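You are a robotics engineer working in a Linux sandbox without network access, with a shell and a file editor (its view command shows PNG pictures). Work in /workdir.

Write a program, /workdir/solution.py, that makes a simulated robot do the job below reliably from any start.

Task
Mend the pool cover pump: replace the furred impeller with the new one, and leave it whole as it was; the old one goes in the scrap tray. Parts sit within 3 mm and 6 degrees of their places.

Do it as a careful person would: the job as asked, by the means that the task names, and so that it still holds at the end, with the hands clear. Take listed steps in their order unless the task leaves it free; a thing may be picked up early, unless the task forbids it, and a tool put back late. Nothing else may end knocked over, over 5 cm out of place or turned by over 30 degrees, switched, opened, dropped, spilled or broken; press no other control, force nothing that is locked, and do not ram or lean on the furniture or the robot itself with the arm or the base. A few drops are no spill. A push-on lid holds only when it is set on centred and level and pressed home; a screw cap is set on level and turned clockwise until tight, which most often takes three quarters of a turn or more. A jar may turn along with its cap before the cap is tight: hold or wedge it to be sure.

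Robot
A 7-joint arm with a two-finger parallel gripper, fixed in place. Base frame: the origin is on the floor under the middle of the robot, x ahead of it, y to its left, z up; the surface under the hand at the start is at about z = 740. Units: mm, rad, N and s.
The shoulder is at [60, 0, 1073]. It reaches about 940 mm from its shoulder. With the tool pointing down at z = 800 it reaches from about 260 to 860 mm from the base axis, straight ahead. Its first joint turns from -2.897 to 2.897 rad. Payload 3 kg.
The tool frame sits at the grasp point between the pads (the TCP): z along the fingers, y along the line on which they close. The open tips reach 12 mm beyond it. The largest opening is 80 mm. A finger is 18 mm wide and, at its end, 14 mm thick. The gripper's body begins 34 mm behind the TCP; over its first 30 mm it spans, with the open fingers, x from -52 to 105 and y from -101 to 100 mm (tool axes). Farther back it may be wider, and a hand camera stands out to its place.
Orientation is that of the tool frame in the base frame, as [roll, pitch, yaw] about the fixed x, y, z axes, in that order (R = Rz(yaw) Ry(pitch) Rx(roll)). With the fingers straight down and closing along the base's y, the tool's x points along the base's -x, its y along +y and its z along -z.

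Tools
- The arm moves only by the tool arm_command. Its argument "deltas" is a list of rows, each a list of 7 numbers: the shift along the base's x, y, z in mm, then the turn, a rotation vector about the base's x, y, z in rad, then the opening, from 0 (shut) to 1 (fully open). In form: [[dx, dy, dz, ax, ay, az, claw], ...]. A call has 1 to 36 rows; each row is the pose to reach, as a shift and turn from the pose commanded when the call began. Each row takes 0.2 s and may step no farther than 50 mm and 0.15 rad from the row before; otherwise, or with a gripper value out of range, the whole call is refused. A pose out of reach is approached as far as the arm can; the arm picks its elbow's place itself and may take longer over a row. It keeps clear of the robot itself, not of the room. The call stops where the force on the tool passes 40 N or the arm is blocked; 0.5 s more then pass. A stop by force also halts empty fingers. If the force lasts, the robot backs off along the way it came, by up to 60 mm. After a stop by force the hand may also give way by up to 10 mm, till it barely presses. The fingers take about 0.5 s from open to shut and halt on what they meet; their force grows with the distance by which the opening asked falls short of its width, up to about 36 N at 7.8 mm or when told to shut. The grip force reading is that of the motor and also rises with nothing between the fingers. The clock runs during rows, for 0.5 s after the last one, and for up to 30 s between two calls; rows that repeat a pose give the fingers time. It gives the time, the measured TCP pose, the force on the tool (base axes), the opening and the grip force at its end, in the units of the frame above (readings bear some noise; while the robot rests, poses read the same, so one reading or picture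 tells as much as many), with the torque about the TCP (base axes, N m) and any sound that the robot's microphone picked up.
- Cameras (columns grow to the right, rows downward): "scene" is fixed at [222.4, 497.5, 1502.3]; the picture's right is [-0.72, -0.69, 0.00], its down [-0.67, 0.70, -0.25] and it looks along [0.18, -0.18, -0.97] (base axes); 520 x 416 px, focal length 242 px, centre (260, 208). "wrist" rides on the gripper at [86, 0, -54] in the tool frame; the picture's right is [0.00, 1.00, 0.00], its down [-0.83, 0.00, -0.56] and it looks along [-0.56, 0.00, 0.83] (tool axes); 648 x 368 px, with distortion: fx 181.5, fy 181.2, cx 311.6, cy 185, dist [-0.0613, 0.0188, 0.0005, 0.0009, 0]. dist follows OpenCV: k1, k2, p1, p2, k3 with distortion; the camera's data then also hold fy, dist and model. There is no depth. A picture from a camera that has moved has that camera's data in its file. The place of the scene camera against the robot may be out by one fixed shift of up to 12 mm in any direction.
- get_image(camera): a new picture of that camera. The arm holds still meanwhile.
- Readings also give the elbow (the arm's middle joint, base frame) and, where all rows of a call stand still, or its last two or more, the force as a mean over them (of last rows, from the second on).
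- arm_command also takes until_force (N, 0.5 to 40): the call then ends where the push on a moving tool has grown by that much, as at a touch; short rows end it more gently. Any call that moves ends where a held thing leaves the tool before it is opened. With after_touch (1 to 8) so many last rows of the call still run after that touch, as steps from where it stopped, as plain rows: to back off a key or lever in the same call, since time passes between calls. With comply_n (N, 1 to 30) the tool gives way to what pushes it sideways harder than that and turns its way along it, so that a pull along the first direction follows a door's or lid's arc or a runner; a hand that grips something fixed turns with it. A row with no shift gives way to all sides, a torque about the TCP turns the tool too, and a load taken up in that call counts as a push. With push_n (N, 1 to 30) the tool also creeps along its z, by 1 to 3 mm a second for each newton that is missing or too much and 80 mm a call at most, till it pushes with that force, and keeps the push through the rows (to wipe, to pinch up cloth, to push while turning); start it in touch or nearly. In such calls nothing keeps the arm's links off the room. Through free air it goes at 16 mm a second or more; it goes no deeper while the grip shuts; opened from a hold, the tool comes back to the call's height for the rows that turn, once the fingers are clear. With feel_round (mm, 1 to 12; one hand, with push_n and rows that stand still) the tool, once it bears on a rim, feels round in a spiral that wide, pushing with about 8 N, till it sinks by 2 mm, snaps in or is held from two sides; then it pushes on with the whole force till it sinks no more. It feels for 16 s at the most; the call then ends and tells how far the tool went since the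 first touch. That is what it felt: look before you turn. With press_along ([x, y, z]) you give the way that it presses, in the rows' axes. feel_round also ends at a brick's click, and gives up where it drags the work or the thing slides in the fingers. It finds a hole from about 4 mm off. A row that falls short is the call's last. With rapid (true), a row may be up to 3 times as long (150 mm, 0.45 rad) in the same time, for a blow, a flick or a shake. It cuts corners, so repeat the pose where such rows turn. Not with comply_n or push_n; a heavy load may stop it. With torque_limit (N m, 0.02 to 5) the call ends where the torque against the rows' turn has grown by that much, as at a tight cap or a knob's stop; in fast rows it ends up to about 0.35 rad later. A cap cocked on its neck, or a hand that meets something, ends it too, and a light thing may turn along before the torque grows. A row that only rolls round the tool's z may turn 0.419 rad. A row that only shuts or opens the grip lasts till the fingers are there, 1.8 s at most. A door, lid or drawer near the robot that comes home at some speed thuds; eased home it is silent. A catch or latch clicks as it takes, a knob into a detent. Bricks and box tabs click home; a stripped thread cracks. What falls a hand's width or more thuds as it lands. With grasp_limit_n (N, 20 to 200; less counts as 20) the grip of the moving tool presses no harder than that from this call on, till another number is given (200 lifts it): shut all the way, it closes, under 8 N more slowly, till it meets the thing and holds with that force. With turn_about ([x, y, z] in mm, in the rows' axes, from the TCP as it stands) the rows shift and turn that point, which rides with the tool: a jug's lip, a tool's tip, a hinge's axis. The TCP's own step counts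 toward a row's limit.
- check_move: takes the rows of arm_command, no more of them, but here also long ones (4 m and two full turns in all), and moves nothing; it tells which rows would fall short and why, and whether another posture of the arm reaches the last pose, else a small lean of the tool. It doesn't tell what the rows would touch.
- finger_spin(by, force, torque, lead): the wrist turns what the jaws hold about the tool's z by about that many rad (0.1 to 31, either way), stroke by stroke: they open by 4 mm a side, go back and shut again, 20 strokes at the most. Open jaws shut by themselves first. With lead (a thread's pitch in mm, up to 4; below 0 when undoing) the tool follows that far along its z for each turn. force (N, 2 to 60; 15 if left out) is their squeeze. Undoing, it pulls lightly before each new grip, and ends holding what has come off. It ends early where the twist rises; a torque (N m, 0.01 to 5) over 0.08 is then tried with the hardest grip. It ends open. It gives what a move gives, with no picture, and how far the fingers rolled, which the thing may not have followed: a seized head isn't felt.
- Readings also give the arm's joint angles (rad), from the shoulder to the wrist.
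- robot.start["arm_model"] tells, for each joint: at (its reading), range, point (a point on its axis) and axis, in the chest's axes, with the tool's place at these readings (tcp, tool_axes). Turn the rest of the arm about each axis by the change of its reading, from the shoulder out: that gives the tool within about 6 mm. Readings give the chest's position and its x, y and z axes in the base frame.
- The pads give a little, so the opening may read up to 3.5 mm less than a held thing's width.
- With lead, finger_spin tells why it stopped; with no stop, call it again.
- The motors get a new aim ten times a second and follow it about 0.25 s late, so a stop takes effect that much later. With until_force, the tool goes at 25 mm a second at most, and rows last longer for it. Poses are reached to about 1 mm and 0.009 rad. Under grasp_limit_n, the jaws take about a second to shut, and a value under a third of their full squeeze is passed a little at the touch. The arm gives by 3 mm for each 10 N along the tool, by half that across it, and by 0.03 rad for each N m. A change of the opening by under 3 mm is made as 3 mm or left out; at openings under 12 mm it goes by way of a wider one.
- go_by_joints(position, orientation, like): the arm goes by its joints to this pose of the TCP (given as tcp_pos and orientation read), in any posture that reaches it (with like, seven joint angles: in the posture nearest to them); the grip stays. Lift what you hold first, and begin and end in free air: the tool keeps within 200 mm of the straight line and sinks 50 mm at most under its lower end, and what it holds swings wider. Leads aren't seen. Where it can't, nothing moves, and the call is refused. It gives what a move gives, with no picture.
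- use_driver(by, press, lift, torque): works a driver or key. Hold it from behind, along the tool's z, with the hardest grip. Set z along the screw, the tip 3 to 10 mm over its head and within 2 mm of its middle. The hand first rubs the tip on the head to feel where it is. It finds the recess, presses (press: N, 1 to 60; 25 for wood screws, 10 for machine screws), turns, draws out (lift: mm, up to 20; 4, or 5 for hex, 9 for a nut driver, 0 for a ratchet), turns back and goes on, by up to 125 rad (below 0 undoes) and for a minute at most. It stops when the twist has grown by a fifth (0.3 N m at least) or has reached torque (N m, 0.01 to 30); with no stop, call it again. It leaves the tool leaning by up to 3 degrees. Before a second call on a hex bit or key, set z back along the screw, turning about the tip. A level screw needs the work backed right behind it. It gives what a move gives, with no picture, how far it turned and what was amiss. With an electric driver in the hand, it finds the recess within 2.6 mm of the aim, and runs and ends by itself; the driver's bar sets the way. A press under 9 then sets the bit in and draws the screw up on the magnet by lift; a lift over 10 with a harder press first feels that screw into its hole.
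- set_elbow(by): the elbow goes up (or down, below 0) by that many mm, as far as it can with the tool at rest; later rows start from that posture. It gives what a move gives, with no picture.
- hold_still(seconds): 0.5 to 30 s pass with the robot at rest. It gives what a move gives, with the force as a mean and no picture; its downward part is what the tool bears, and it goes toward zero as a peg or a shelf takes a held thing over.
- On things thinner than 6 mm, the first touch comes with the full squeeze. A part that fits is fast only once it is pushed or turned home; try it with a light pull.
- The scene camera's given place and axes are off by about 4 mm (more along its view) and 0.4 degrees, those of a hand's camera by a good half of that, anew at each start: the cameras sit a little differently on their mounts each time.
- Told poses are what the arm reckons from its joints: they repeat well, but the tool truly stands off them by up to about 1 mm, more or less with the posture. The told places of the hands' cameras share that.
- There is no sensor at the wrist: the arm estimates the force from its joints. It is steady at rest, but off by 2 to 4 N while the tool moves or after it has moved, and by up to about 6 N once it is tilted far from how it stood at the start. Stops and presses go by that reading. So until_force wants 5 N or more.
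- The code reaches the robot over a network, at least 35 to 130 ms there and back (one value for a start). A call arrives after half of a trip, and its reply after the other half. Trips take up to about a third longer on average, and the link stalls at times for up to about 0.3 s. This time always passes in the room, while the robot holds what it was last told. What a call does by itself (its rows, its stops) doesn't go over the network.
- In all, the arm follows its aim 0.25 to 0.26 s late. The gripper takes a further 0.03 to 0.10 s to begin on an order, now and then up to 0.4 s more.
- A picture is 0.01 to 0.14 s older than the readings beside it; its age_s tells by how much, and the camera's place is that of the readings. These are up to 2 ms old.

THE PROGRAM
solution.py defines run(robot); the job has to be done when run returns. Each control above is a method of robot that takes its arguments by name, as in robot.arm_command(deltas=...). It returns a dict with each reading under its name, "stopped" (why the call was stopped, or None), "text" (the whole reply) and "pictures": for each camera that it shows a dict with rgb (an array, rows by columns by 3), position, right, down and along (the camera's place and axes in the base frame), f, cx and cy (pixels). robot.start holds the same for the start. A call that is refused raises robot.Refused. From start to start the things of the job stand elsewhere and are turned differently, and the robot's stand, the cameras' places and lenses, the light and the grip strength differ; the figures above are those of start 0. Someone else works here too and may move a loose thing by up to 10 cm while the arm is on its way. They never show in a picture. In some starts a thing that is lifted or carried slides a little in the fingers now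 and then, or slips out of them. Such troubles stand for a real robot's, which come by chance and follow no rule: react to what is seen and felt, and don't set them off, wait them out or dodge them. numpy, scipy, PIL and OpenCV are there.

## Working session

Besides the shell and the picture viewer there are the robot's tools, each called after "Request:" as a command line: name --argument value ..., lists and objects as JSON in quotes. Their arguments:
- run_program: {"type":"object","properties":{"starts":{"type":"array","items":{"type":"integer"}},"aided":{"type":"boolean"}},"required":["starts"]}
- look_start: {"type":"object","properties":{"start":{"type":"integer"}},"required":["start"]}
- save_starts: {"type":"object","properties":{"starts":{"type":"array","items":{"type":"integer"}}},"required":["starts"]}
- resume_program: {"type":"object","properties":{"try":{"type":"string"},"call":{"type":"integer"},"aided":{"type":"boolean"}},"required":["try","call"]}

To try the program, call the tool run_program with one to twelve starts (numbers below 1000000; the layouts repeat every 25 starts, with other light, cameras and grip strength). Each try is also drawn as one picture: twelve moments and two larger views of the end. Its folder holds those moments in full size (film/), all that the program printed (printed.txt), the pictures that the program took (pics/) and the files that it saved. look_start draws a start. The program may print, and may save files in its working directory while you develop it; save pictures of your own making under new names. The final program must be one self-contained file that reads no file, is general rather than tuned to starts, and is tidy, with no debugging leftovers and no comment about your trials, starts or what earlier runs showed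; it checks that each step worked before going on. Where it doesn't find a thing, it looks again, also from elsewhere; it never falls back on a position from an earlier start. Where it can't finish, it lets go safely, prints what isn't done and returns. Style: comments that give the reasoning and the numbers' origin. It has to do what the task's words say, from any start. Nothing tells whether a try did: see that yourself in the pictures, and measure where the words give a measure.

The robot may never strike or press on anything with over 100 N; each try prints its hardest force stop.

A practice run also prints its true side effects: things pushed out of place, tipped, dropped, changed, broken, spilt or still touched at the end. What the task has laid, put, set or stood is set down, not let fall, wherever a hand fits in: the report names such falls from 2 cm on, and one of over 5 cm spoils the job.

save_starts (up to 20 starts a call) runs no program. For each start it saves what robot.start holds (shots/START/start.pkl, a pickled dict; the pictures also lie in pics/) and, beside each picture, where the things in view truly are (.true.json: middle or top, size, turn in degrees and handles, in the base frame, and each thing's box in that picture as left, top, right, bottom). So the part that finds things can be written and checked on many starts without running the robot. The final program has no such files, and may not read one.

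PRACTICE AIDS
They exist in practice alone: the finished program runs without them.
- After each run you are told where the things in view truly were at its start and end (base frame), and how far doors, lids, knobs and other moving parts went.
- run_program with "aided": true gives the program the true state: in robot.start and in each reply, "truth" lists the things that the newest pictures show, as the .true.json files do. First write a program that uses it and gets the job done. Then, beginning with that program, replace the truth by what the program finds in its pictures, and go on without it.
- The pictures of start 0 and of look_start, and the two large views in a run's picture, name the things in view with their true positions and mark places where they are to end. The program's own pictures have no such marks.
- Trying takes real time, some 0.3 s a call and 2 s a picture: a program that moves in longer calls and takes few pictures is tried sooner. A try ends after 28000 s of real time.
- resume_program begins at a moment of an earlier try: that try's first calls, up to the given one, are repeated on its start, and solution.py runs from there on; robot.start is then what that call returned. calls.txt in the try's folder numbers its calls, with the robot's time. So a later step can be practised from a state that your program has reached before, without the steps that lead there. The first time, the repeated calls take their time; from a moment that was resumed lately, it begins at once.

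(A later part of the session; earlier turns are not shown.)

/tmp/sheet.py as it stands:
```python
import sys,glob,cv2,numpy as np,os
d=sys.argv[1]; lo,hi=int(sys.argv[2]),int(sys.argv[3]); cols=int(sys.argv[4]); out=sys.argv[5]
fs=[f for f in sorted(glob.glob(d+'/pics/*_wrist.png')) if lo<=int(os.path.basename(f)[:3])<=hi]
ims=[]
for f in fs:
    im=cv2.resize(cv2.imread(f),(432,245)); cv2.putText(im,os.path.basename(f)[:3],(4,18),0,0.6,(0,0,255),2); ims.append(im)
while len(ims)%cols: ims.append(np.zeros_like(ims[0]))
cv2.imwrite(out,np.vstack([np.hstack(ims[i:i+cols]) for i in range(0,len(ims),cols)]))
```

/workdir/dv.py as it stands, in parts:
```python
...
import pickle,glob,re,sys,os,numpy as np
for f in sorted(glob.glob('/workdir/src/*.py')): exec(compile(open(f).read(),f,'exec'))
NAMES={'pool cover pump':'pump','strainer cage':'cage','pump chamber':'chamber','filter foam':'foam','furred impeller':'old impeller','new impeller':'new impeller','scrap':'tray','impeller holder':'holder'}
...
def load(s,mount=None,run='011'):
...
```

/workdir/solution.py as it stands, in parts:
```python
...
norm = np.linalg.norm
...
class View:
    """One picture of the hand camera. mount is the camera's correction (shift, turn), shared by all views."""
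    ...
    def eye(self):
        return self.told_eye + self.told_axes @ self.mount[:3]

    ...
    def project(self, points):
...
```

Request:
run_program --starts '[3000,3001,3002,3004,3007,3009,3013,3016,3018,3019,3022,3024]'

```text
start 3000: the program ran to its end; ended at 289 s after 157 calls; force stops 0; side effects: none; picture: runs/047_start3000/film.png
truly, at the start (base frame, mm): pool cover pump middle [449.0, 645.0, 787.0], turned 11.0 degrees; new impeller middle [276.0, 437.0, 770.0], turned -153.0 degrees; filter foam middle [440.0, 644.0, 874.0], turned 11.0 degrees; pump chamber middle [440.0, 644.0, 858.0], turned 11.0 degrees; strainer cage middle [440.0, 644.0, 871.0], turned 11.0 degrees; scrap top [240.0, 750.0, 744.0], turned -45.0 degrees; impeller holder middle [537.0, 439.0, 756.0], turned -45.0 degrees
truly, at the end (base frame, mm): pool cover pump middle [449.0, 646.0, 787.0], turned 11.0 degrees; filter foam middle [439.0, 644.0, 874.0], turned 13.0 degrees; pump chamber middle [440.0, 644.0, 858.0], turned 11.0 degrees; strainer cage middle [440.0, 644.0, 871.0], turned 11.0 degrees; furred impeller middle [241.0, 748.0, 775.0], turned 46.0 degrees; scrap top [240.0, 750.0, 744.0], turned -45.0 degrees; impeller holder middle [537.0, 439.0, 756.0], turned -45.0 degrees
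The pump is mended.

start 3001: the program ran to its end; ended at 295 s after 158 calls; force stops 0; side effects: none; picture: runs/047_start3001/film.png
truly, at the start (base frame, mm): pool cover pump middle [486.0, 515.0, 787.0], turned -25.0 degrees; new impeller middle [766.0, 445.0, 770.0], turned 130.0 degrees; filter foam middle [478.0, 519.0, 874.0], turned -25.0 degrees; strainer cage middle [478.0, 519.0, 871.0], turned -25.0 degrees; scrap top [346.0, 714.0, 744.0], turned -45.0 degrees
truly, at the end (base frame, mm): pool cover pump middle [486.0, 515.0, 787.0], turned -25.0 degrees; filter foam middle [478.0, 519.0, 874.0], turned -26.0 degrees; strainer cage middle [478.0, 519.0, 871.0], turned -28.0 degrees; furred impeller middle [348.0, 715.0, 775.0], turned -21.0 degrees; scrap top [346.0, 714.0, 744.0], turned -45.0 degrees
The pump is mended.

start 3002: the program ran to its end; ended at 290 s after 158 calls; force stops 0; side effects: none; picture: runs/047_start3002/film.png
truly, at the start (base frame, mm): pool cover pump middle [528.0, 648.0, 787.0], turned -44.0 degrees; new impeller middle [357.0, 622.0, 770.0], turned -63.0 degrees; strainer cage middle [521.0, 655.0, 871.0], turned -44.0 degrees; scrap top [240.0, 750.0, 744.0], turned -45.0 degrees
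truly, at the end (base frame, mm): pool cover pump middle [528.0, 648.0, 787.0], turned -44.0 degrees; strainer cage middle [521.0, 655.0, 871.0], turned -44.0 degrees; furred impeller middle [241.0, 749.0, 775.0], turned -14.0 degrees; scrap top [240.0, 750.0, 744.0], turned -45.0 degrees
The pump is mended.

start 3004: the program ran to its end; ended at 324 s after 177 calls; force stops 0; side effects: none; picture: runs/047_start3004/film.png
truly, at the start (base frame, mm): pool cover pump middle [510.0, 634.0, 787.0], turned -38.0 degrees; new impeller middle [534.0, 395.0, 757.0], turned -29.0 degrees; filter foam middle [503.0, 639.0, 874.0], turned -38.0 degrees; strainer cage middle [503.0, 639.0, 871.0], turned -38.0 degrees; scrap top [276.0, 785.0, 744.0], turned -45.0 degrees; impeller holder middle [476.0, 448.0, 756.0], turned -31.0 degrees
truly, at the end (base frame, mm): pool cover pump middle [510.0, 634.0, 787.0], turned -38.0 degrees; filter foam middle [504.0, 639.0, 874.0], turned -37.0 degrees; strainer cage middle [503.0, 639.0, 871.0], turned -38.0 degrees; furred impeller middle [277.0, 785.0, 775.0], turned -15.0 degrees; scrap top [276.0, 785.0, 744.0], turned -45.0 degrees; impeller holder middle [476.0, 448.0, 756.0], turned -31.0 degrees
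The pump is mended.

start 3007: the program ran to its end; ended at 325 s after 193 calls; force stops 0; side effects: none; picture: runs/047_start3007/film.png
truly, at the start (base frame, mm): pool cover pump middle [620.0, 564.0, 787.0], turned -22.0 degrees; new impeller middle [552.0, 287.0, 770.0], turned -34.0 degrees; filter foam middle [611.0, 567.0, 874.0], turned -22.0 degrees; strainer cage middle [611.0, 567.0, 871.0], turned -22.0 degrees; scrap top [311.0, 679.0, 744.0], turned -45.0 degrees; scrap tray middle [311.0, 679.0, 752.0], turned -45.0 degrees; impeller holder middle [608.0, 368.0, 756.0], turned -45.0 degrees
truly, at the end (base frame, mm): pool cover pump middle [620.0, 564.0, 787.0], turned -22.0 degrees; filter foam middle [610.0, 568.0, 874.0], turned -20.0 degrees; strainer cage middle [611.0, 567.0, 871.0], turned -21.0 degrees; furred impeller middle [312.0, 678.0, 775.0], turned -21.0 degrees; scrap top [311.0, 679.0, 744.0], turned -45.0 degrees; scrap tray middle [311.0, 679.0, 752.0], turned -45.0 degrees; impeller holder middle [608.0, 368.0, 756.0], turned -45.0 degrees
The pump is mended.

start 3009: the program ran to its end; ended at 292 s after 157 calls; force stops 0; side effects: none; picture: runs/047_start3009/film.png
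truly, at the start (base frame, mm): pool cover pump middle [397.0, 638.0, 787.0], turned -12.0 degrees; new impeller middle [427.0, 486.0, 770.0], turned 60.0 degrees; filter foam middle [388.0, 640.0, 874.0], turned -12.0 degrees; strainer cage middle [388.0, 640.0, 871.0], turned -12.0 degrees; scrap top [240.0, 820.0, 744.0], turned -45.0 degrees
truly, at the end (base frame, mm): pool cover pump middle [397.0, 639.0, 787.0], turned -12.0 degrees; filter foam middle [389.0, 640.0, 874.0], turned -12.0 degrees; strainer cage middle [388.0, 641.0, 871.0], turned -12.0 degrees; furred impeller middle [230.0, 808.0, 775.0], turned -11.0 degrees; scrap top [240.0, 820.0, 744.0], turned -45.0 degrees
The pump is mended.

start 3013: the program ran to its end; ended at 297 s after 160 calls; force stops 1, the hardest at 40 N; side effects: none; picture: runs/047_start3013/film.png
truly, at the start (base frame, mm): pool cover pump middle [645.0, 503.0, 787.0], turned -114.0 degrees; new impeller middle [615.0, 253.0, 780.0], turned 138.0 degrees; filter foam middle [648.0, 511.0, 874.0], turned -114.0 degrees; strainer cage middle [648.0, 511.0, 871.0], turned -114.0 degrees; scrap top [453.0, 537.0, 744.0], turned -45.0 degrees
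truly, at the end (base frame, mm): pool cover pump middle [644.0, 503.0, 787.0], turned -114.0 degrees; filter foam middle [648.0, 510.0, 874.0], turned -114.0 degrees; strainer cage middle [648.0, 511.0, 871.0], turned -113.0 degrees; furred impeller middle [454.0, 538.0, 775.0], turned -96.0 degrees; scrap top [453.0, 537.0, 744.0], turned -45.0 degrees
The pump is mended.

start 3016: the program ran to its end; ended at 428 s after 237 calls; force stops 0; side effects: none; picture: runs/047_start3016/film.png
truly, at the start (base frame, mm): pool cover pump middle [325.0, 596.0, 787.0], turned -72.0 degrees; new impeller middle [370.0, 453.0, 770.0], turned 89.0 degrees; strainer cage middle [322.0, 604.0, 871.0], turned -72.0 degrees; scrap top [205.0, 785.0, 744.0], turned -45.0 degrees; impeller holder middle [502.0, 474.0, 756.0], turned -45.0 degrees
truly, at the end (base frame, mm): pool cover pump middle [325.0, 596.0, 787.0], turned -72.0 degrees; strainer cage middle [323.0, 604.0, 871.0], turned -79.0 degrees; furred impeller middle [206.0, 786.0, 761.0], turned 57.0 degrees; scrap top [205.0, 785.0, 744.0], turned -45.0 degrees
the part has slipped out; trying again
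The pump is mended.

start 3018: the program ran to its end; ended at 283 s after 156 calls; force stops 0; side effects: none; picture: runs/047_start3018/film.png
truly, at the start (base frame, mm): pool cover pump middle [519.0, 611.0, 787.0], turned -76.0 degrees; new impeller middle [617.0, 524.0, 780.0], turned 109.0 degrees; filter foam middle [516.0, 619.0, 874.0], turned -76.0 degrees; strainer cage middle [516.0, 619.0, 871.0], turned -76.0 degrees; scrap top [346.0, 785.0, 744.0], turned -45.0 degrees
truly, at the end (base frame, mm): pool cover pump middle [519.0, 611.0, 787.0], turned -76.0 degrees; filter foam middle [516.0, 619.0, 874.0], turned -76.0 degrees; strainer cage middle [516.0, 619.0, 871.0], turned -75.0 degrees; furred impeller middle [347.0, 784.0, 775.0], turned -80.0 degrees; scrap top [346.0, 785.0, 744.0], turned -45.0 degrees
The pump is mended.

start 3019: the program ran to its end; ended at 204 s after 64 calls; force stops 0; side effects: cp cage on the floor; picture: runs/047_start3019/film.png
truly, at the start (base frame, mm): pool cover pump middle [457.0, 583.0, 787.0], turned -46.0 degrees; new impeller middle [617.0, 548.0, 770.0], turned -76.0 degrees; filter foam middle [451.0, 589.0, 874.0], turned -46.0 degrees; pump chamber middle [451.0, 590.0, 858.0], turned -46.0 degrees; strainer cage middle [451.0, 590.0, 871.0], turned -46.0 degrees; scrap top [276.0, 714.0, 744.0], turned -45.0 degrees
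truly, at the end (base frame, mm): pool cover pump middle [457.0, 583.0, 787.0], turned -46.0 degrees; new impeller middle [617.0, 548.0, 770.0], turned -76.0 degrees; filter foam middle [451.0, 590.0, 874.0], turned -46.0 degrees; pump chamber middle [451.0, 590.0, 858.0], turned -46.0 degrees; strainer cage middle [591.0, -885.0, 39.0], turned 81.0 degrees; scrap top [276.0, 714.0, 744.0], turned -45.0 degrees
the part has slipped out; trying again
Stopped: I can't find the cage. Not done: take off the cage; take off the chamber; put the old impeller in the tray; fit the new impeller; refit the chamber; refit its foam if that came off; refit the cage; see that the old impeller is still in the tray.

start 3022: the program ran to its end; ended at 297 s after 158 calls; force stops 0; side effects: none; picture: runs/047_start3022/film.png
truly, at the start (base frame, mm): pool cover pump middle [384.0, 592.0, 787.0], turned -100.0 degrees; new impeller middle [655.0, 463.0, 770.0], turned -57.0 degrees; filter foam middle [386.0, 601.0, 874.0], turned -100.0 degrees; pump chamber middle [386.0, 601.0, 858.0], turned -100.0 degrees; strainer cage middle [386.0, 601.0, 871.0], turned -100.0 degrees; scrap top [240.0, 750.0, 744.0], turned -45.0 degrees; impeller holder middle [537.0, 439.0, 756.0], turned -45.0 degrees
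truly, at the end (base frame, mm): pool cover pump middle [384.0, 592.0, 787.0], turned -100.0 degrees; filter foam middle [385.0, 601.0, 874.0], turned -100.0 degrees; pump chamber middle [385.0, 601.0, 858.0], turned -100.0 degrees; strainer cage middle [385.0, 601.0, 871.0], turned -99.0 degrees; furred impeller middle [242.0, 750.0, 775.0], turned -73.0 degrees; scrap top [240.0, 750.0, 744.0], turned -45.0 degrees; impeller holder middle [537.0, 439.0, 756.0], turned -45.0 degrees
The pump is mended.

start 3024: the program ran to its end; ended at 330 s after 177 calls; force stops 0; side effects: none; picture: runs/047_start3024/film.png
truly, at the start (base frame, mm): pool cover pump middle [351.0, 617.0, 787.0], turned -22.0 degrees; new impeller middle [287.0, 486.0, 770.0], turned 88.0 degrees; filter foam middle [343.0, 620.0, 874.0], turned -22.0 degrees; strainer cage middle [343.0, 621.0, 871.0], turned -22.0 degrees; scrap top [205.0, 785.0, 744.0], turned -45.0 degrees
truly, at the end (base frame, mm): pool cover pump middle [351.0, 617.0, 787.0], turned -22.0 degrees; filter foam middle [344.0, 620.0, 874.0], turned -23.0 degrees; strainer cage middle [343.0, 621.0, 871.0], turned -20.0 degrees; furred impeller middle [206.0, 785.0, 775.0], turned 50.0 degrees; scrap top [205.0, 785.0, 744.0], turned -45.0 degrees
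the part has slipped out; trying again
The pump is mended.
```

```bash
cd /workdir && sed -n 15,45p runs/047_start3019/calls.txt | tr '\n' ';'; echo; grep -v -E "arm_command$|get_image$|check_move$" runs/047_start3013/calls.txt | head; python /tmp/sheet.py runs/047_start3019 20 50 3 /tmp/s1.png; cat src/e_arm.py
```

```text
15 35.5 s get_image;16 65.5 s check_move;17 71.1 s arm_command;18 75.5 s arm_command;19 75.5 s get_image;20 76.3 s check_move;21 77.4 s arm_command;22 79.8 s arm_command;23 81.5 s arm_command;24 81.6 s get_image;25 83.2 s arm_command;26 85.1 s arm_command;27 88.5 s arm_command;28 92.1 s hold_still;29 93.4 s arm_command;30 95.2 s arm_command;31 96.7 s arm_command;32 96.7 s get_image;33 100.3 s check_move;34 100.3 s check_move;35 104.3 s arm_command;36 104.3 s get_image;37 109.7 s arm_command;38 110.5 s arm_command;39 110.5 s get_image;40 121.0 s arm_command;41 121.1 s get_image;42 124.6 s arm_command;43 124.7 s get_image;44 128.2 s arm_command;45 128.3 s get_image;


# ------------------------------------------------------------------ the arm
SHOULDER = np.array([60.0, 0.0, 1073.0])
CAMERA = np.array([86.0, 0.0, -54.0])  # in the tool frame
DOWN = np.diag([-1.0, 1.0, -1.0])  # the tool's axes when it points straight down
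FULL_OPENING = 80.0


class Mishap(Exception):
    """A step went wrong; look again and have another go."""


class Stuck(Exception):
    """The job can't be finished."""


def outward(p):
    return bearing(p - SHOULDER)


def unwound(az, p):
    """az as the last joint can take it at p: its range is centred 45 degrees left of the outward direction."""
    return outward(p) + rad(45) + wrap(az - outward(p) - rad(45))


class Pose(namedtuple('Pose', 'p az lean roll', defaults=[0.0, 0.0])):
    """A tool pose. The camera looks along az, lean swings the fingers that way, and roll swings them to the left."""

    @property
    def R(self):
        return Rotation.from_euler('ZYX', (self.az, -self.lean, self.roll)).as_matrix() @ DOWN

    def shifted(self, by):
        return self._replace(p=self.p + by)

    def at_height(self, z):
        return self._replace(p=flat(self.p) + z * Z)

    def towards(self, other, share):
        return Pose(*(a + (b - a) * share for a, b in zip(self, other)))

    def swing_to(self, other):
        return sum(abs(b - a) for a, b in zip(self[1:], other[1:]))

    def hand(self, gap):
        R = self.R
        inward = 15 * round(bearing((SHOULDER - self.p) @ R) / rad(15))
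        return Thing('hand', self.p, R, hand_bulk(round(gap), inward))

    def is_like(self, other):
        return norm(flat(self.p - other.p)) < 15 and self.swing_to(other) < rad(20)

    def in_reach(self):
        """Whether the joints allow this pose with room to spare, with the elbow up."""
        axis, out = self.R[:, 2], heading(outward(self.p))
        flange = self.p - TOOL_LENGTH * axis - SHOULDER
        wrist = flange - WRIST_OFFSET * unit(flange - axis * (flange @ axis))
        stretch = norm(wrist)
        if not 300 < stretch < UPPER_ARM + FOREARM - 20:
            return False
        # The forearm's axis is 12 degrees off its line. Where the tool points nearly along it or beyond it,
        # the wrist flips over, and then runs into its limits.
        forearm = (math.asin(wrist[2] / stretch) - rad(12)
                   - math.acos((stretch ** 2 + FOREARM ** 2 - UPPER_ARM ** 2) / (2 * stretch * FOREARM)))
        bend, aside = wrap(forearm - math.atan2(axis[2], axis @ out)), math.asin(abs(axis @ np.cross(Z, out)))
        return ((bend > rad(6) or aside > rad(15) and bend > -aside)
                and abs(self.az - outward(self.p) - rad(45)) < rad(155))


def within_reach(pose):
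    """The pose, drawn in toward the shoulder if the arm would be stretched too far for it."""
    while norm(flat(pose.p - SHOULDER)) > 700 and not pose.in_reach():
        pose = pose.shifted(-10 * heading(outward(pose.p)))
    return pose


def legs(start, goal):
    """Pairs of poses that lead to goal. A hand that leans far is righted on the way, so that the wrist can't flip."""
    corners = [start, goal]
    if norm(flat(goal.p - start.p)) > 60 or abs(goal.az - start.az) > rad(15):
        corners[1:1] = [within_reach(Pose(pose.p, pose.az, np.clip(pose.lean, rad(-11), rad(11)))) for pose in corners]
    return zip(corners, corners[1:])


def extent(a, b):
    """About how far the hand's parts move sideways between two poses."""
    return norm(flat(b.p - a.p)) + 120 * a.swing_to(b)


class Arm:
    """The robot's moves in terms of poses, and its latest readings."""

    def __init__(self, robot):
        self.robot, self.state = robot, robot.start
        self.opening, self.loaded = self.gap, False

    @property
    def p(self):
        return np.array(self.state['tcp_pos'], float)

    @property
    def R(self):
        return Rotation.from_euler('xyz', self.state['orientation']).as_matrix()

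    @property
    def pose(self):
        az, pitch, roll = Rotation.from_matrix(self.R @ DOWN).as_euler('ZYX')
        return Pose(self.p, unwound(az, self.p), -pitch, roll)

    @property
    def gap(self):
        return float(self.state['finger_gap'])

    @property
    def empty(self):
        """The fingers have closed as far as they were told to, so nothing hard is between them."""
        return self.gap < self.opening + 2.5

    @property
    def push(self):
        """How hard the tool presses down; below 0 when it pulls up."""
        return self.state['ft_force'][2]

    def heard(self, sound):
        return any('heard' in line and sound in line for line in self.state['text'].splitlines())

    def row(self, shift, rotation=(0, 0, 0)):
        return [float(value) for value in (*shift, *rotation, min(self.opening / FULL_OPENING, 1))]

    def rows(self, poses):
        rows, last = [], np.zeros(3)
        for pose in poses:
            short = Rotation.from_matrix(pose.R @ self.R.T).as_rotvec()
            # Past a half turn, keep going the same way round.
            last = min(short, short - 2 * math.pi * unit(short), key=lambda rotation: norm(rotation - last))
            rows.append(self.row(pose.p - self.p, last))
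        return rows

    def send(self, rows, **limits):
        """Run the rows; False if the call was cut short."""
        self.state = self.robot.arm_command(deltas=rows, **limits)
        if self.loaded and self.empty:
            self.loaded = False
            raise Mishap("the part has slipped out")
        return not self.state['stopped']

    def follow(self, way, step, **limits):
        """Go through these poses by at most step mm (one number or x, y, z) and 0.12 rad a row; False if stopped."""
        poses = []
        for a, b in zip([self.pose, *way], way):
            count = math.ceil(max(norm((b.p - a.p) / step), a.swing_to(b) / 0.12, 0.1))
            poses += [a.towards(b, (k + 1) / count) for k in range(count)]
        # 24 rows stay under a half turn.
        return all(self.send(self.rows(poses[k:k + 24]), **limits) for k in range(0, len(poses), 24))

    def move(self, *way, step=40):
        if not self.follow(way, step) or norm(self.p - way[-1].p) > 6:
            raise Mishap(f"the arm didn't get there ({self.state['stopped'] or 'out of reach'})")

    def lower(self, z, beyond=0, force=6):
        """Go down to z and that much beyond, the last of the way slowly; False if the tool touched something."""
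        goal, stop = self.pose.at_height(z - beyond), np.inf
        while True:
            if ((self.p[2] < z + 14 or self.follow([goal.at_height(z + 10)], 4.5, until_force=force))
                    and self.follow([goal], 2, until_force=force)):
                return True
            # The force reading wanders by some newtons, so an early stop counts only if it comes twice at one height.
            if self.p[2] < z + 2 or self.p[2] > stop - 1.5:
                return False
            stop = self.p[2]

    def nudge(self, up):
        """Shift the commanded height, whatever the arm has given way by."""
        count = max(math.ceil(abs(up) / 2), 1)
        return self.send([self.row(up * Z * (k + 1) / count) for k in range(count)])

    def press(self, limit):
        """Push down in short steps till something snaps in or the force is at limit, and ease off; True on a snap."""
        start, asked, free = self.p[2], 0.0, True
        while free and not self.heard('snap') and self.push < limit and asked < 40:
            step = 3 if self.push < limit - 8 else 1.5
            asked += step
            free = self.nudge(-step)
        snapped = self.heard('snap')
        if free and asked:
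            self.nudge(asked - (start - self.p[2]))
        return snapped

    def open_to(self, opening):
        self.opening = opening
        self.state = self.robot.arm_command(deltas=[self.row((0, 0, 0))] * 3)
        self.loaded = not self.empty

    def wait(self, seconds):
        self.state = self.robot.hold_still(seconds=seconds)

    def can_pass(self, poses):
        """Ask the robot whether it can go through these poses, in steps short enough to turn the right way round."""
        path = []
        for start, goal in zip([self.pose, *poses], poses):
            for a, b in legs(start, goal):
                count = math.ceil((a.swing_to(b) + norm(b.p - a.p) / 400) / 0.9)
                path += [a.towards(b, (k + 1) / count) for k in range(count)]
        try:
            return 'fall short' not in self.robot.check_move(deltas=self.rows(path))['text']
        except self.robot.Refused:
            return False

    def unflip(self):
        """Should the wrist have flipped over all the same, rise and go by the joints to the usual posture."""
        if abs(self.state['joint angles'][4]) > 2.5:
            way = outward(self.p)
            self.follow([Pose(self.p + 150 * Z, way, rad(45))], 20)
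            goal = Pose(flat(SHOULDER) + 450 * heading(way) + 1100 * Z, way)
            self.state = self.robot.go_by_joints(position=goal.p.tolist(), like=[way, -0.3, 0, 2.3, 0, 1, 0],
                                                 orientation=Rotation.from_matrix(goal.R).as_euler('xyz').tolist())
```

View /tmp/s1.png

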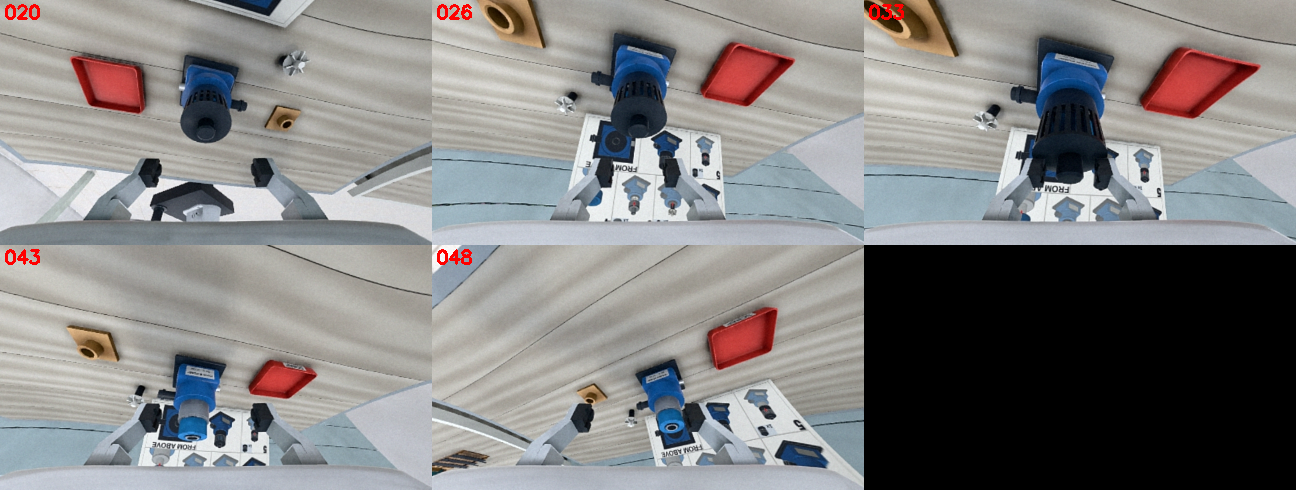

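View /workdir/runs/047_start3019/film.png

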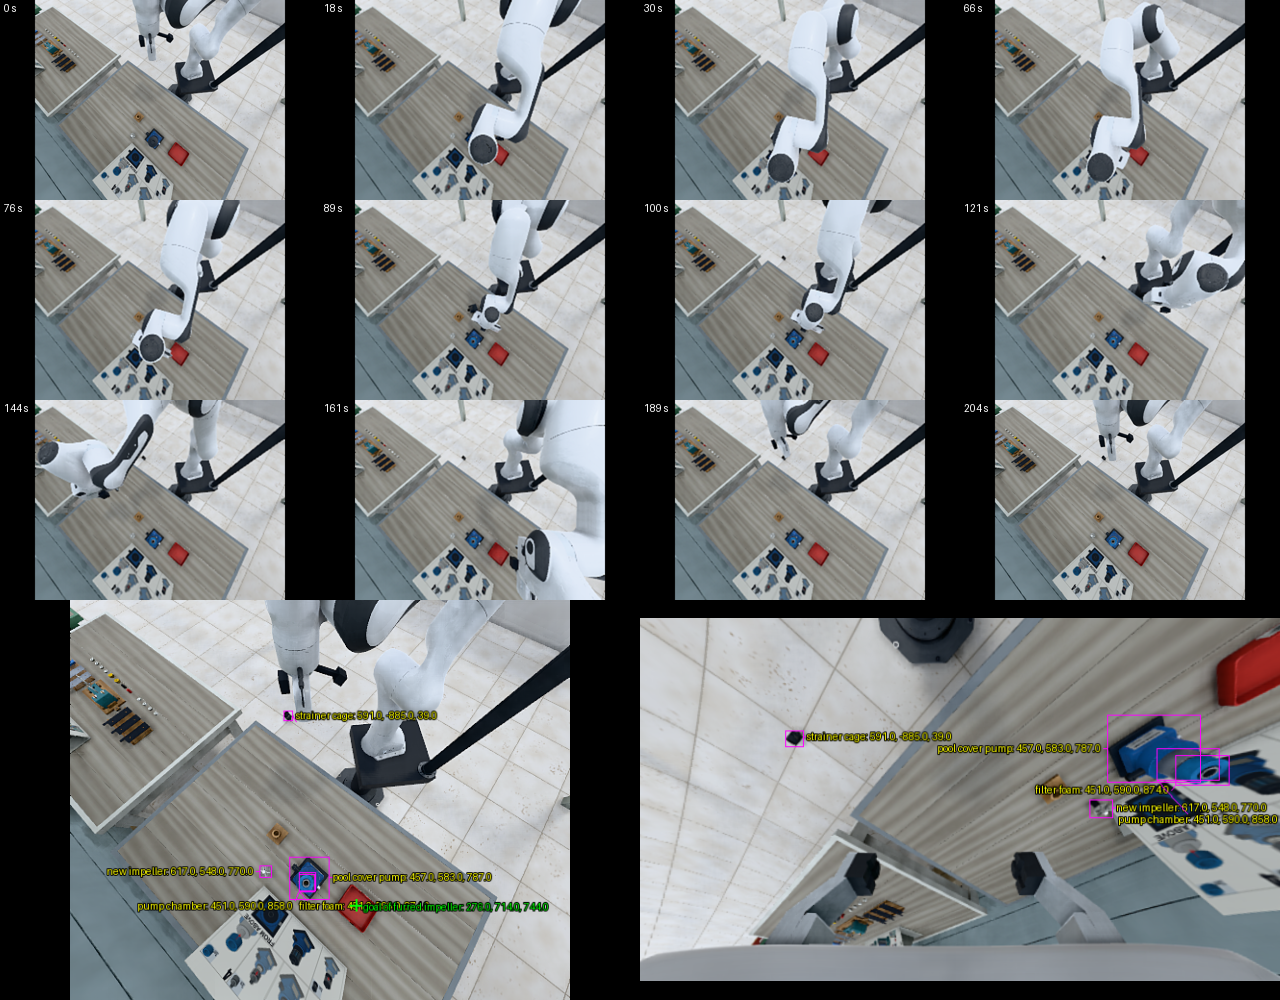

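Request:
run_program --starts '[3003,3005,3006,3008,3010,3011,3012,3014,3015,3017,3020,3021]'

```text
start 3003: the program ran to its end; ended at 292 s after 155 calls; force stops 0; side effects: none; picture: runs/048_start3003/film.png
truly, at the start (base frame, mm): pool cover pump middle [557.0, 593.0, 787.0], turned -33.0 degrees; new impeller middle [398.0, 376.0, 770.0], turned 24.0 degrees; filter foam middle [549.0, 598.0, 874.0], turned -33.0 degrees; strainer cage middle [549.0, 598.0, 871.0], turned -33.0 degrees; scrap top [389.0, 728.0, 744.0], turned 21.0 degrees
truly, at the end (base frame, mm): pool cover pump middle [557.0, 593.0, 787.0], turned -33.0 degrees; filter foam middle [550.0, 597.0, 874.0], turned 24.0 degrees; strainer cage middle [549.0, 598.0, 871.0], turned -33.0 degrees; furred impeller middle [388.0, 728.0, 775.0], turned -24.0 degrees; scrap top [389.0, 728.0, 744.0], turned 21.0 degrees
The pump is mended.

start 3005: the program ran to its end; ended at 292 s after 158 calls; force stops 0; side effects: none; picture: runs/048_start3005/film.png
truly, at the start (base frame, mm): pool cover pump middle [339.0, 582.0, 787.0], turned -136.0 degrees; new impeller middle [477.0, 437.0, 770.0], turned 100.0 degrees; filter foam middle [345.0, 588.0, 874.0], turned -136.0 degrees; strainer cage middle [345.0, 588.0, 871.0], turned -136.0 degrees; scrap top [276.0, 785.0, 744.0], turned -45.0 degrees
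truly, at the end (base frame, mm): pool cover pump middle [338.0, 582.0, 787.0], turned -136.0 degrees; filter foam middle [345.0, 589.0, 874.0], turned -137.0 degrees; strainer cage middle [345.0, 588.0, 871.0], turned -142.0 degrees; furred impeller middle [277.0, 783.0, 775.0], turned -136.0 degrees; scrap top [276.0, 785.0, 744.0], turned -45.0 degrees
The pump is mended.

start 3006: the program ran to its end; ended at 298 s after 155 calls; force stops 0; side effects: none; picture: runs/048_start3006/film.png
truly, at the start (base frame, mm): pool cover pump middle [469.0, 420.0, 787.0], turned -15.0 degrees; new impeller middle [625.0, 588.0, 770.0], turned -19.0 degrees; filter foam middle [460.0, 422.0, 874.0], turned -15.0 degrees; pump chamber middle [460.0, 422.0, 858.0], turned -15.0 degrees; strainer cage middle [460.0, 422.0, 871.0], turned -15.0 degrees; scrap top [417.0, 714.0, 744.0], turned -45.0 degrees
truly, at the end (base frame, mm): pool cover pump middle [469.0, 419.0, 787.0], turned -15.0 degrees; filter foam middle [460.0, 422.0, 874.0], turned -13.0 degrees; pump chamber middle [460.0, 422.0, 858.0], turned -13.0 degrees; strainer cage middle [460.0, 422.0, 871.0], turned -14.0 degrees; furred impeller middle [418.0, 713.0, 775.0], turned -26.0 degrees; scrap top [417.0, 714.0, 744.0], turned -45.0 degrees
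The pump is mended.

start 3008: the program ran to its end; ended at 283 s after 158 calls; force stops 0; side effects: none; picture: runs/048_start3008/film.png
truly, at the start (base frame, mm): pool cover pump middle [452.0, 600.0, 787.0], turned -73.0 degrees; new impeller middle [738.0, 428.0, 770.0], turned -120.0 degrees; filter foam middle [449.0, 608.0, 874.0], turned -73.0 degrees; strainer cage middle [449.0, 608.0, 871.0], turned -73.0 degrees; scrap top [311.0, 750.0, 744.0], turned -45.0 degrees
truly, at the end (base frame, mm): pool cover pump middle [452.0, 600.0, 787.0], turned -73.0 degrees; strainer cage middle [449.0, 608.0, 871.0], turned -72.0 degrees; furred impeller middle [313.0, 750.0, 775.0], turned -78.0 degrees; scrap top [311.0, 750.0, 744.0], turned -45.0 degrees
The pump is mended.

start 3010: the program ran to its end; ended at 298 s after 160 calls; force stops 0; side effects: none; picture: runs/048_start3010/film.png
truly, at the start (base frame, mm): pool cover pump middle [542.0, 604.0, 787.0], turned -105.0 degrees; new impeller middle [627.0, 436.0, 770.0], turned 59.0 degrees; filter foam middle [544.0, 613.0, 874.0], turned -105.0 degrees; strainer cage middle [544.0, 613.0, 871.0], turned -105.0 degrees; scrap top [417.0, 785.0, 744.0], turned -45.0 degrees
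truly, at the end (base frame, mm): pool cover pump middle [542.0, 605.0, 787.0], turned -105.0 degrees; filter foam middle [543.0, 613.0, 874.0], turned -104.0 degrees; strainer cage middle [544.0, 613.0, 871.0], turned -101.0 degrees; furred impeller middle [426.0, 759.0, 775.0], turned -129.0 degrees; scrap top [417.0, 785.0, 744.0], turned -45.0 degrees
The pump is mended.

start 3011: the program ran to its end; ended at 289 s after 158 calls; force stops 0; side effects: none; picture: runs/048_start3011/film.png
truly, at the start (base frame, mm): pool cover pump middle [469.0, 489.0, 787.0], turned -35.0 degrees; new impeller middle [623.0, 324.0, 770.0], turned -55.0 degrees; filter foam middle [461.0, 494.0, 874.0], turned -35.0 degrees; strainer cage middle [461.0, 495.0, 871.0], turned -35.0 degrees; scrap top [346.0, 785.0, 744.0], turned -45.0 degrees
truly, at the end (base frame, mm): pool cover pump middle [468.0, 490.0, 787.0], turned -35.0 degrees; filter foam middle [460.0, 495.0, 874.0], turned -42.0 degrees; strainer cage middle [461.0, 495.0, 871.0], turned -38.0 degrees; furred impeller middle [347.0, 783.0, 775.0], turned -20.0 degrees; scrap top [346.0, 785.0, 744.0], turned -45.0 degrees
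The pump is mended.

start 3012: the program ran to its end; ended at 327 s after 179 calls; force stops 0; side effects: none; picture: runs/048_start3012/film.png
truly, at the start (base frame, mm): pool cover pump middle [676.0, 437.0, 787.0], turned -123.0 degrees; new impeller middle [590.0, 352.0, 770.0], turned -159.0 degrees; filter foam middle [681.0, 445.0, 874.0], turned -123.0 degrees; strainer cage middle [681.0, 445.0, 871.0], turned -123.0 degrees; scrap top [452.0, 537.0, 744.0], turned -45.0 degrees; scrap tray middle [452.0, 537.0, 752.0], turned -45.0 degrees
truly, at the end (base frame, mm): pool cover pump middle [676.0, 437.0, 787.0], turned -123.0 degrees; filter foam middle [681.0, 444.0, 874.0], turned -123.0 degrees; strainer cage middle [681.0, 445.0, 871.0], turned -123.0 degrees; furred impeller middle [453.0, 537.0, 775.0], turned -96.0 degrees; scrap top [452.0, 537.0, 744.0], turned -45.0 degrees; scrap tray middle [452.0, 537.0, 752.0], turned -45.0 degrees
The pump is mended.

start 3014: the program ran to its end; ended at 297 s after 162 calls; force stops 0; side effects: none; picture: runs/048_start3014/film.png
truly, at the start (base frame, mm): pool cover pump middle [427.0, 607.0, 787.0], turned -96.0 degrees; new impeller middle [391.0, 397.0, 770.0], turned -161.0 degrees; filter foam middle [428.0, 616.0, 874.0], turned -96.0 degrees; strainer cage middle [428.0, 616.0, 871.0], turned -96.0 degrees; scrap top [276.0, 714.0, 744.0], turned -45.0 degrees
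truly, at the end (base frame, mm): pool cover pump middle [427.0, 608.0, 787.0], turned -96.0 degrees; filter foam middle [427.0, 617.0, 874.0], turned -92.0 degrees; strainer cage middle [428.0, 617.0, 871.0], turned -92.0 degrees; furred impeller middle [277.0, 714.0, 775.0], turned -77.0 degrees; scrap top [276.0, 714.0, 744.0], turned -45.0 degrees
The pump is mended.

start 3015: the program ran to its end; ended at 280 s after 157 calls; force stops 0; side effects: none; picture: runs/048_start3015/film.png
truly, at the start (base frame, mm): pool cover pump middle [411.0, 707.0, 787.0], turned -31.0 degrees; new impeller middle [390.0, 523.0, 770.0], turned -149.0 degrees; filter foam middle [404.0, 711.0, 874.0], turned -31.0 degrees; strainer cage middle [404.0, 711.0, 871.0], turned -31.0 degrees; scrap top [205.0, 785.0, 744.0], turned -45.0 degrees
truly, at the end (base frame, mm): pool cover pump middle [411.0, 707.0, 787.0], turned -31.0 degrees; filter foam middle [404.0, 710.0, 874.0], turned -30.0 degrees; strainer cage middle [404.0, 711.0, 871.0], turned -30.0 degrees; furred impeller middle [210.0, 782.0, 775.0], turned -12.0 degrees; scrap top [205.0, 785.0, 744.0], turned -45.0 degrees
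The pump is mended.

start 3017: the program ran to its end; ended at 279 s after 156 calls; force stops 0; side effects: none; picture: runs/048_start3017/film.png
truly, at the start (base frame, mm): pool cover pump middle [553.0, 596.0, 787.0], turned -30.0 degrees; new impeller middle [695.0, 438.0, 770.0], turned 37.0 degrees; filter foam middle [545.0, 601.0, 874.0], turned -30.0 degrees; strainer cage middle [545.0, 601.0, 871.0], turned -30.0 degrees; scrap top [346.0, 714.0, 744.0], turned -45.0 degrees
truly, at the end (base frame, mm): pool cover pump middle [553.0, 596.0, 787.0], turned -30.0 degrees; filter foam middle [545.0, 599.0, 874.0], turned -22.0 degrees; strainer cage middle [545.0, 601.0, 871.0], turned -33.0 degrees; furred impeller middle [348.0, 714.0, 775.0], turned -22.0 degrees; scrap top [346.0, 714.0, 744.0], turned -45.0 degrees
The pump is mended.

start 3020: the program ran to its end; ended at 304 s after 158 calls; force stops 0; side effects: none; picture: runs/048_start3020/film.png
truly, at the start (base frame, mm): pool cover pump middle [459.0, 660.0, 787.0], turned -40.0 degrees; new impeller middle [674.0, 399.0, 770.0], turned -108.0 degrees; filter foam middle [452.0, 666.0, 874.0], turned -40.0 degrees; pump chamber middle [452.0, 666.0, 858.0], turned -40.0 degrees; strainer cage middle [452.0, 666.0, 871.0], turned -40.0 degrees; scrap top [382.0, 820.0, 744.0], turned -45.0 degrees
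truly, at the end (base frame, mm): pool cover pump middle [459.0, 660.0, 787.0], turned -40.0 degrees; filter foam middle [451.0, 665.0, 874.0], turned -39.0 degrees; pump chamber middle [452.0, 666.0, 858.0], turned -39.0 degrees; strainer cage middle [452.0, 666.0, 871.0], turned -40.0 degrees; furred impeller middle [353.0, 825.0, 775.0], turned -80.0 degrees; scrap top [382.0, 820.0, 744.0], turned -45.0 degrees
The pump is mended.

start 3021: the program ran to its end; ended at 354 s after 200 calls; force stops 0; side effects: none; picture: runs/048_start3021/film.png
truly, at the start (base frame, mm): pool cover pump middle [435.0, 548.0, 787.0], turned -14.0 degrees; new impeller middle [623.0, 528.0, 770.0], turned -31.0 degrees; filter foam middle [427.0, 551.0, 874.0], turned -14.0 degrees; pump chamber middle [427.0, 551.0, 858.0], turned -14.0 degrees; strainer cage middle [427.0, 551.0, 871.0], turned -14.0 degrees; scrap top [311.0, 750.0, 744.0], turned -45.0 degrees; impeller holder middle [608.0, 439.0, 756.0], turned -45.0 degrees
truly, at the end (base frame, mm): pool cover pump middle [435.0, 548.0, 787.0], turned -14.0 degrees; filter foam middle [427.0, 552.0, 874.0], turned -14.0 degrees; pump chamber middle [427.0, 551.0, 858.0], turned -14.0 degrees; strainer cage middle [427.0, 551.0, 871.0], turned -9.0 degrees; furred impeller middle [313.0, 749.0, 775.0], turned 42.0 degrees; scrap top [311.0, 750.0, 744.0], turned -45.0 degrees; impeller holder middle [608.0, 439.0, 756.0], turned -45.0 degrees
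the part has slipped out; trying again
the part didn't come free; trying again
The pump is mended.
```

```bash
cd /workdir && md5sum solution.py runs/047_start3000/solution.py runs/048_start3021/solution.py && cat runs/048_start3003/pics/002_wrist.json | head -c 900; echo; cat > /tmp/w.py <<'EOF'
import glob,json,cv2,numpy as np,os
for f in sorted(glob.glob('/workdir/src/*.py')): exec(compile(open(f).read(),f,'exec'))
AX={3000:(440,644),3001:(478,519),3002:(521,655),3004:(503,639),3007:(611,567),3009:(388,640),3013:(648,511),3016:(322,604),3018:(516,619),3022:(386,601),3024:(343,621),
3003:(549,598),3005:(345,588),3006:(460,422),3008:(449,608),3010:(544,613),3011:(461,495),3012:(681,445),3014:(428,616),3015:(404,711),3017:(545,601),3020:(452,666),3021:(427,551)}
tiles=[]
for s in sorted(AX):
    d=glob.glob('/workdir/runs/04[78]_start%d'%s)[0]; seat=np.array([*AX[s],843.]); best=None
    for f in sorted(glob.glob(d+'/pics/*_wrist.png')):
        j=json.load(open(f[:-4]+'.json')); im=cv2.imread(f); j['rgb']=im[:,:,::-1]
        v=View(j,None,np.zeros(6))
        if np.linalg.norm(v.eye-seat)>175: continue
        u=v.project(seat); x,y=int(u[0]),int(u[1])
        if not(45<x<600 and 45<y<320): continue
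        c=im[y-12:y+12,x-12:x+12].astype(float); m=c.mean(2); sat=(c.max(2)-c.min(2))/(m+1)
        if ((m>70)&(sat<0.3)).mean()>0.6 and v.eye[2]>925:
            cand=(f,im[y-45:y+45,x-60:x+60],v.eye[2])
            best=(best or [])+[cand]
    row=[]
    for f,c,z in (best or [])[:4]:
        t=cv2.resize(c,(200,150),interpolation=cv2.INTER_CUBIC); cv2.putText(t,'%d/%s'%(s,os.path.basename(f)[:3]),(2,14),0,0.5,(0,0,255),1); row.append(t)
    while len(row)<4: row.append(np.zeros((150,200,3),np.uint8))
    tiles.append(np.hstack(row))
while len(tiles)%2: tiles.append(np.zeros_like(tiles[0]))
cv2.imwrite('/tmp/well.png',np.vstack([np.hstack(tiles[i:i+2]) for i in range(0,len(tiles),2)]))
EOF
python /tmp/w.py
```

```text
86d1a3dde516d27b3cef54bc22bcce48  solution.py
86d1a3dde516d27b3cef54bc22bcce48  runs/047_start3000/solution.py
86d1a3dde516d27b3cef54bc22bcce48  runs/048_start3021/solution.py
{"position": [146.1, 323.3, 1099.7], "right": [-0.9649, 0.2627, 0.0007], "down": [0.2173, 0.7965, 0.5643], "along": [0.1476, 0.5446, -0.8257], "f": 181.5, "cx": 311.6, "cy": 185.0, "fy": 181.2, "dist": [-0.0613, 0.0188, 0.0005, 0.0009, 0], "model": "radial", "age_s": 0.071}
```

View /tmp/well.png

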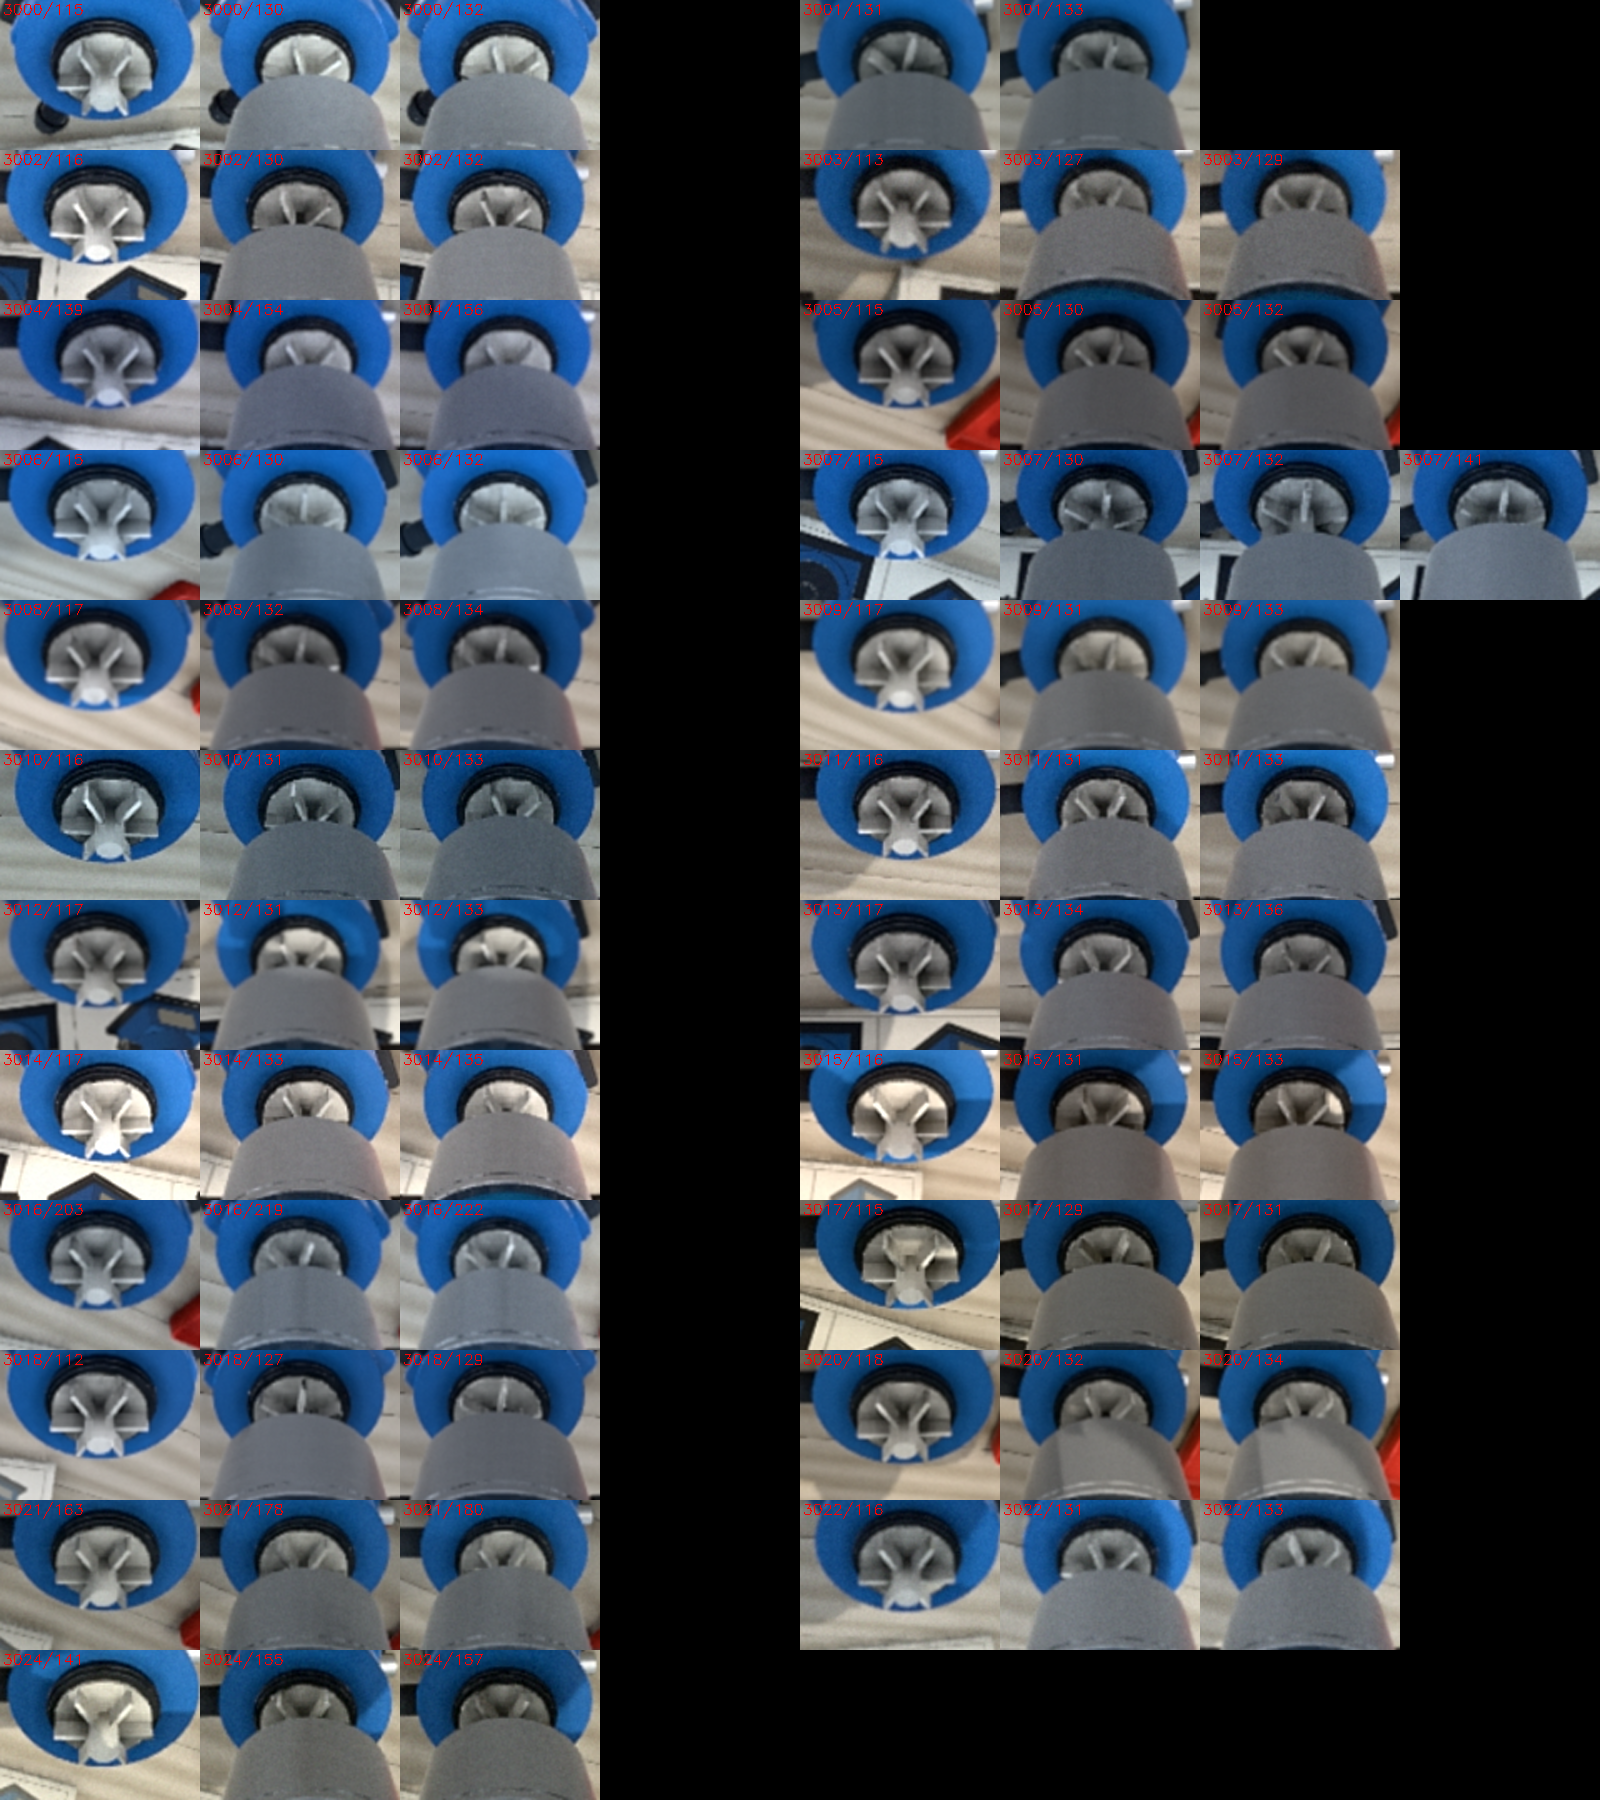

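```bash
cd /workdir && md5sum solution.py && grep -n -i -E "pickle|truth|open\(|imwrite|\.save|log\b|trial run|start [0-9]|debug|TODO:|_miss" solution.py; grep -n "print(" solution.py; python -c "import solution; print(callable(solution.run))"; grep -c "slipped out" runs/04[78]_start*/printed.txt | grep -v ":0"
```

```text
86d1a3dde516d27b3cef54bc22bcce48  solution.py
1222:    def room_to_open(self, pose, part, width):
1246:                openings[k] = self.room_to_open(grasp, part, width)
1252:            if not (release.shifted(70 * Z).in_reach() and self.room_to_open(release, result, width)):
1400:        self.release(self.room_to_open(self.arm.pose.shifted(2 * Z), self.carried(self.arm), width) or width + 12)
1605:                print(f"{mishap}; trying again")
1624:        print("The pump is mended.")
1626:        print(f"Stopped: {reason}. Not done: {'; '.join(todo)}.")
True
runs/047_start3016/printed.txt:1
runs/047_start3019/printed.txt:1
runs/047_start3024/printed.txt:1
runs/048_start3021/printed.txt:1
```

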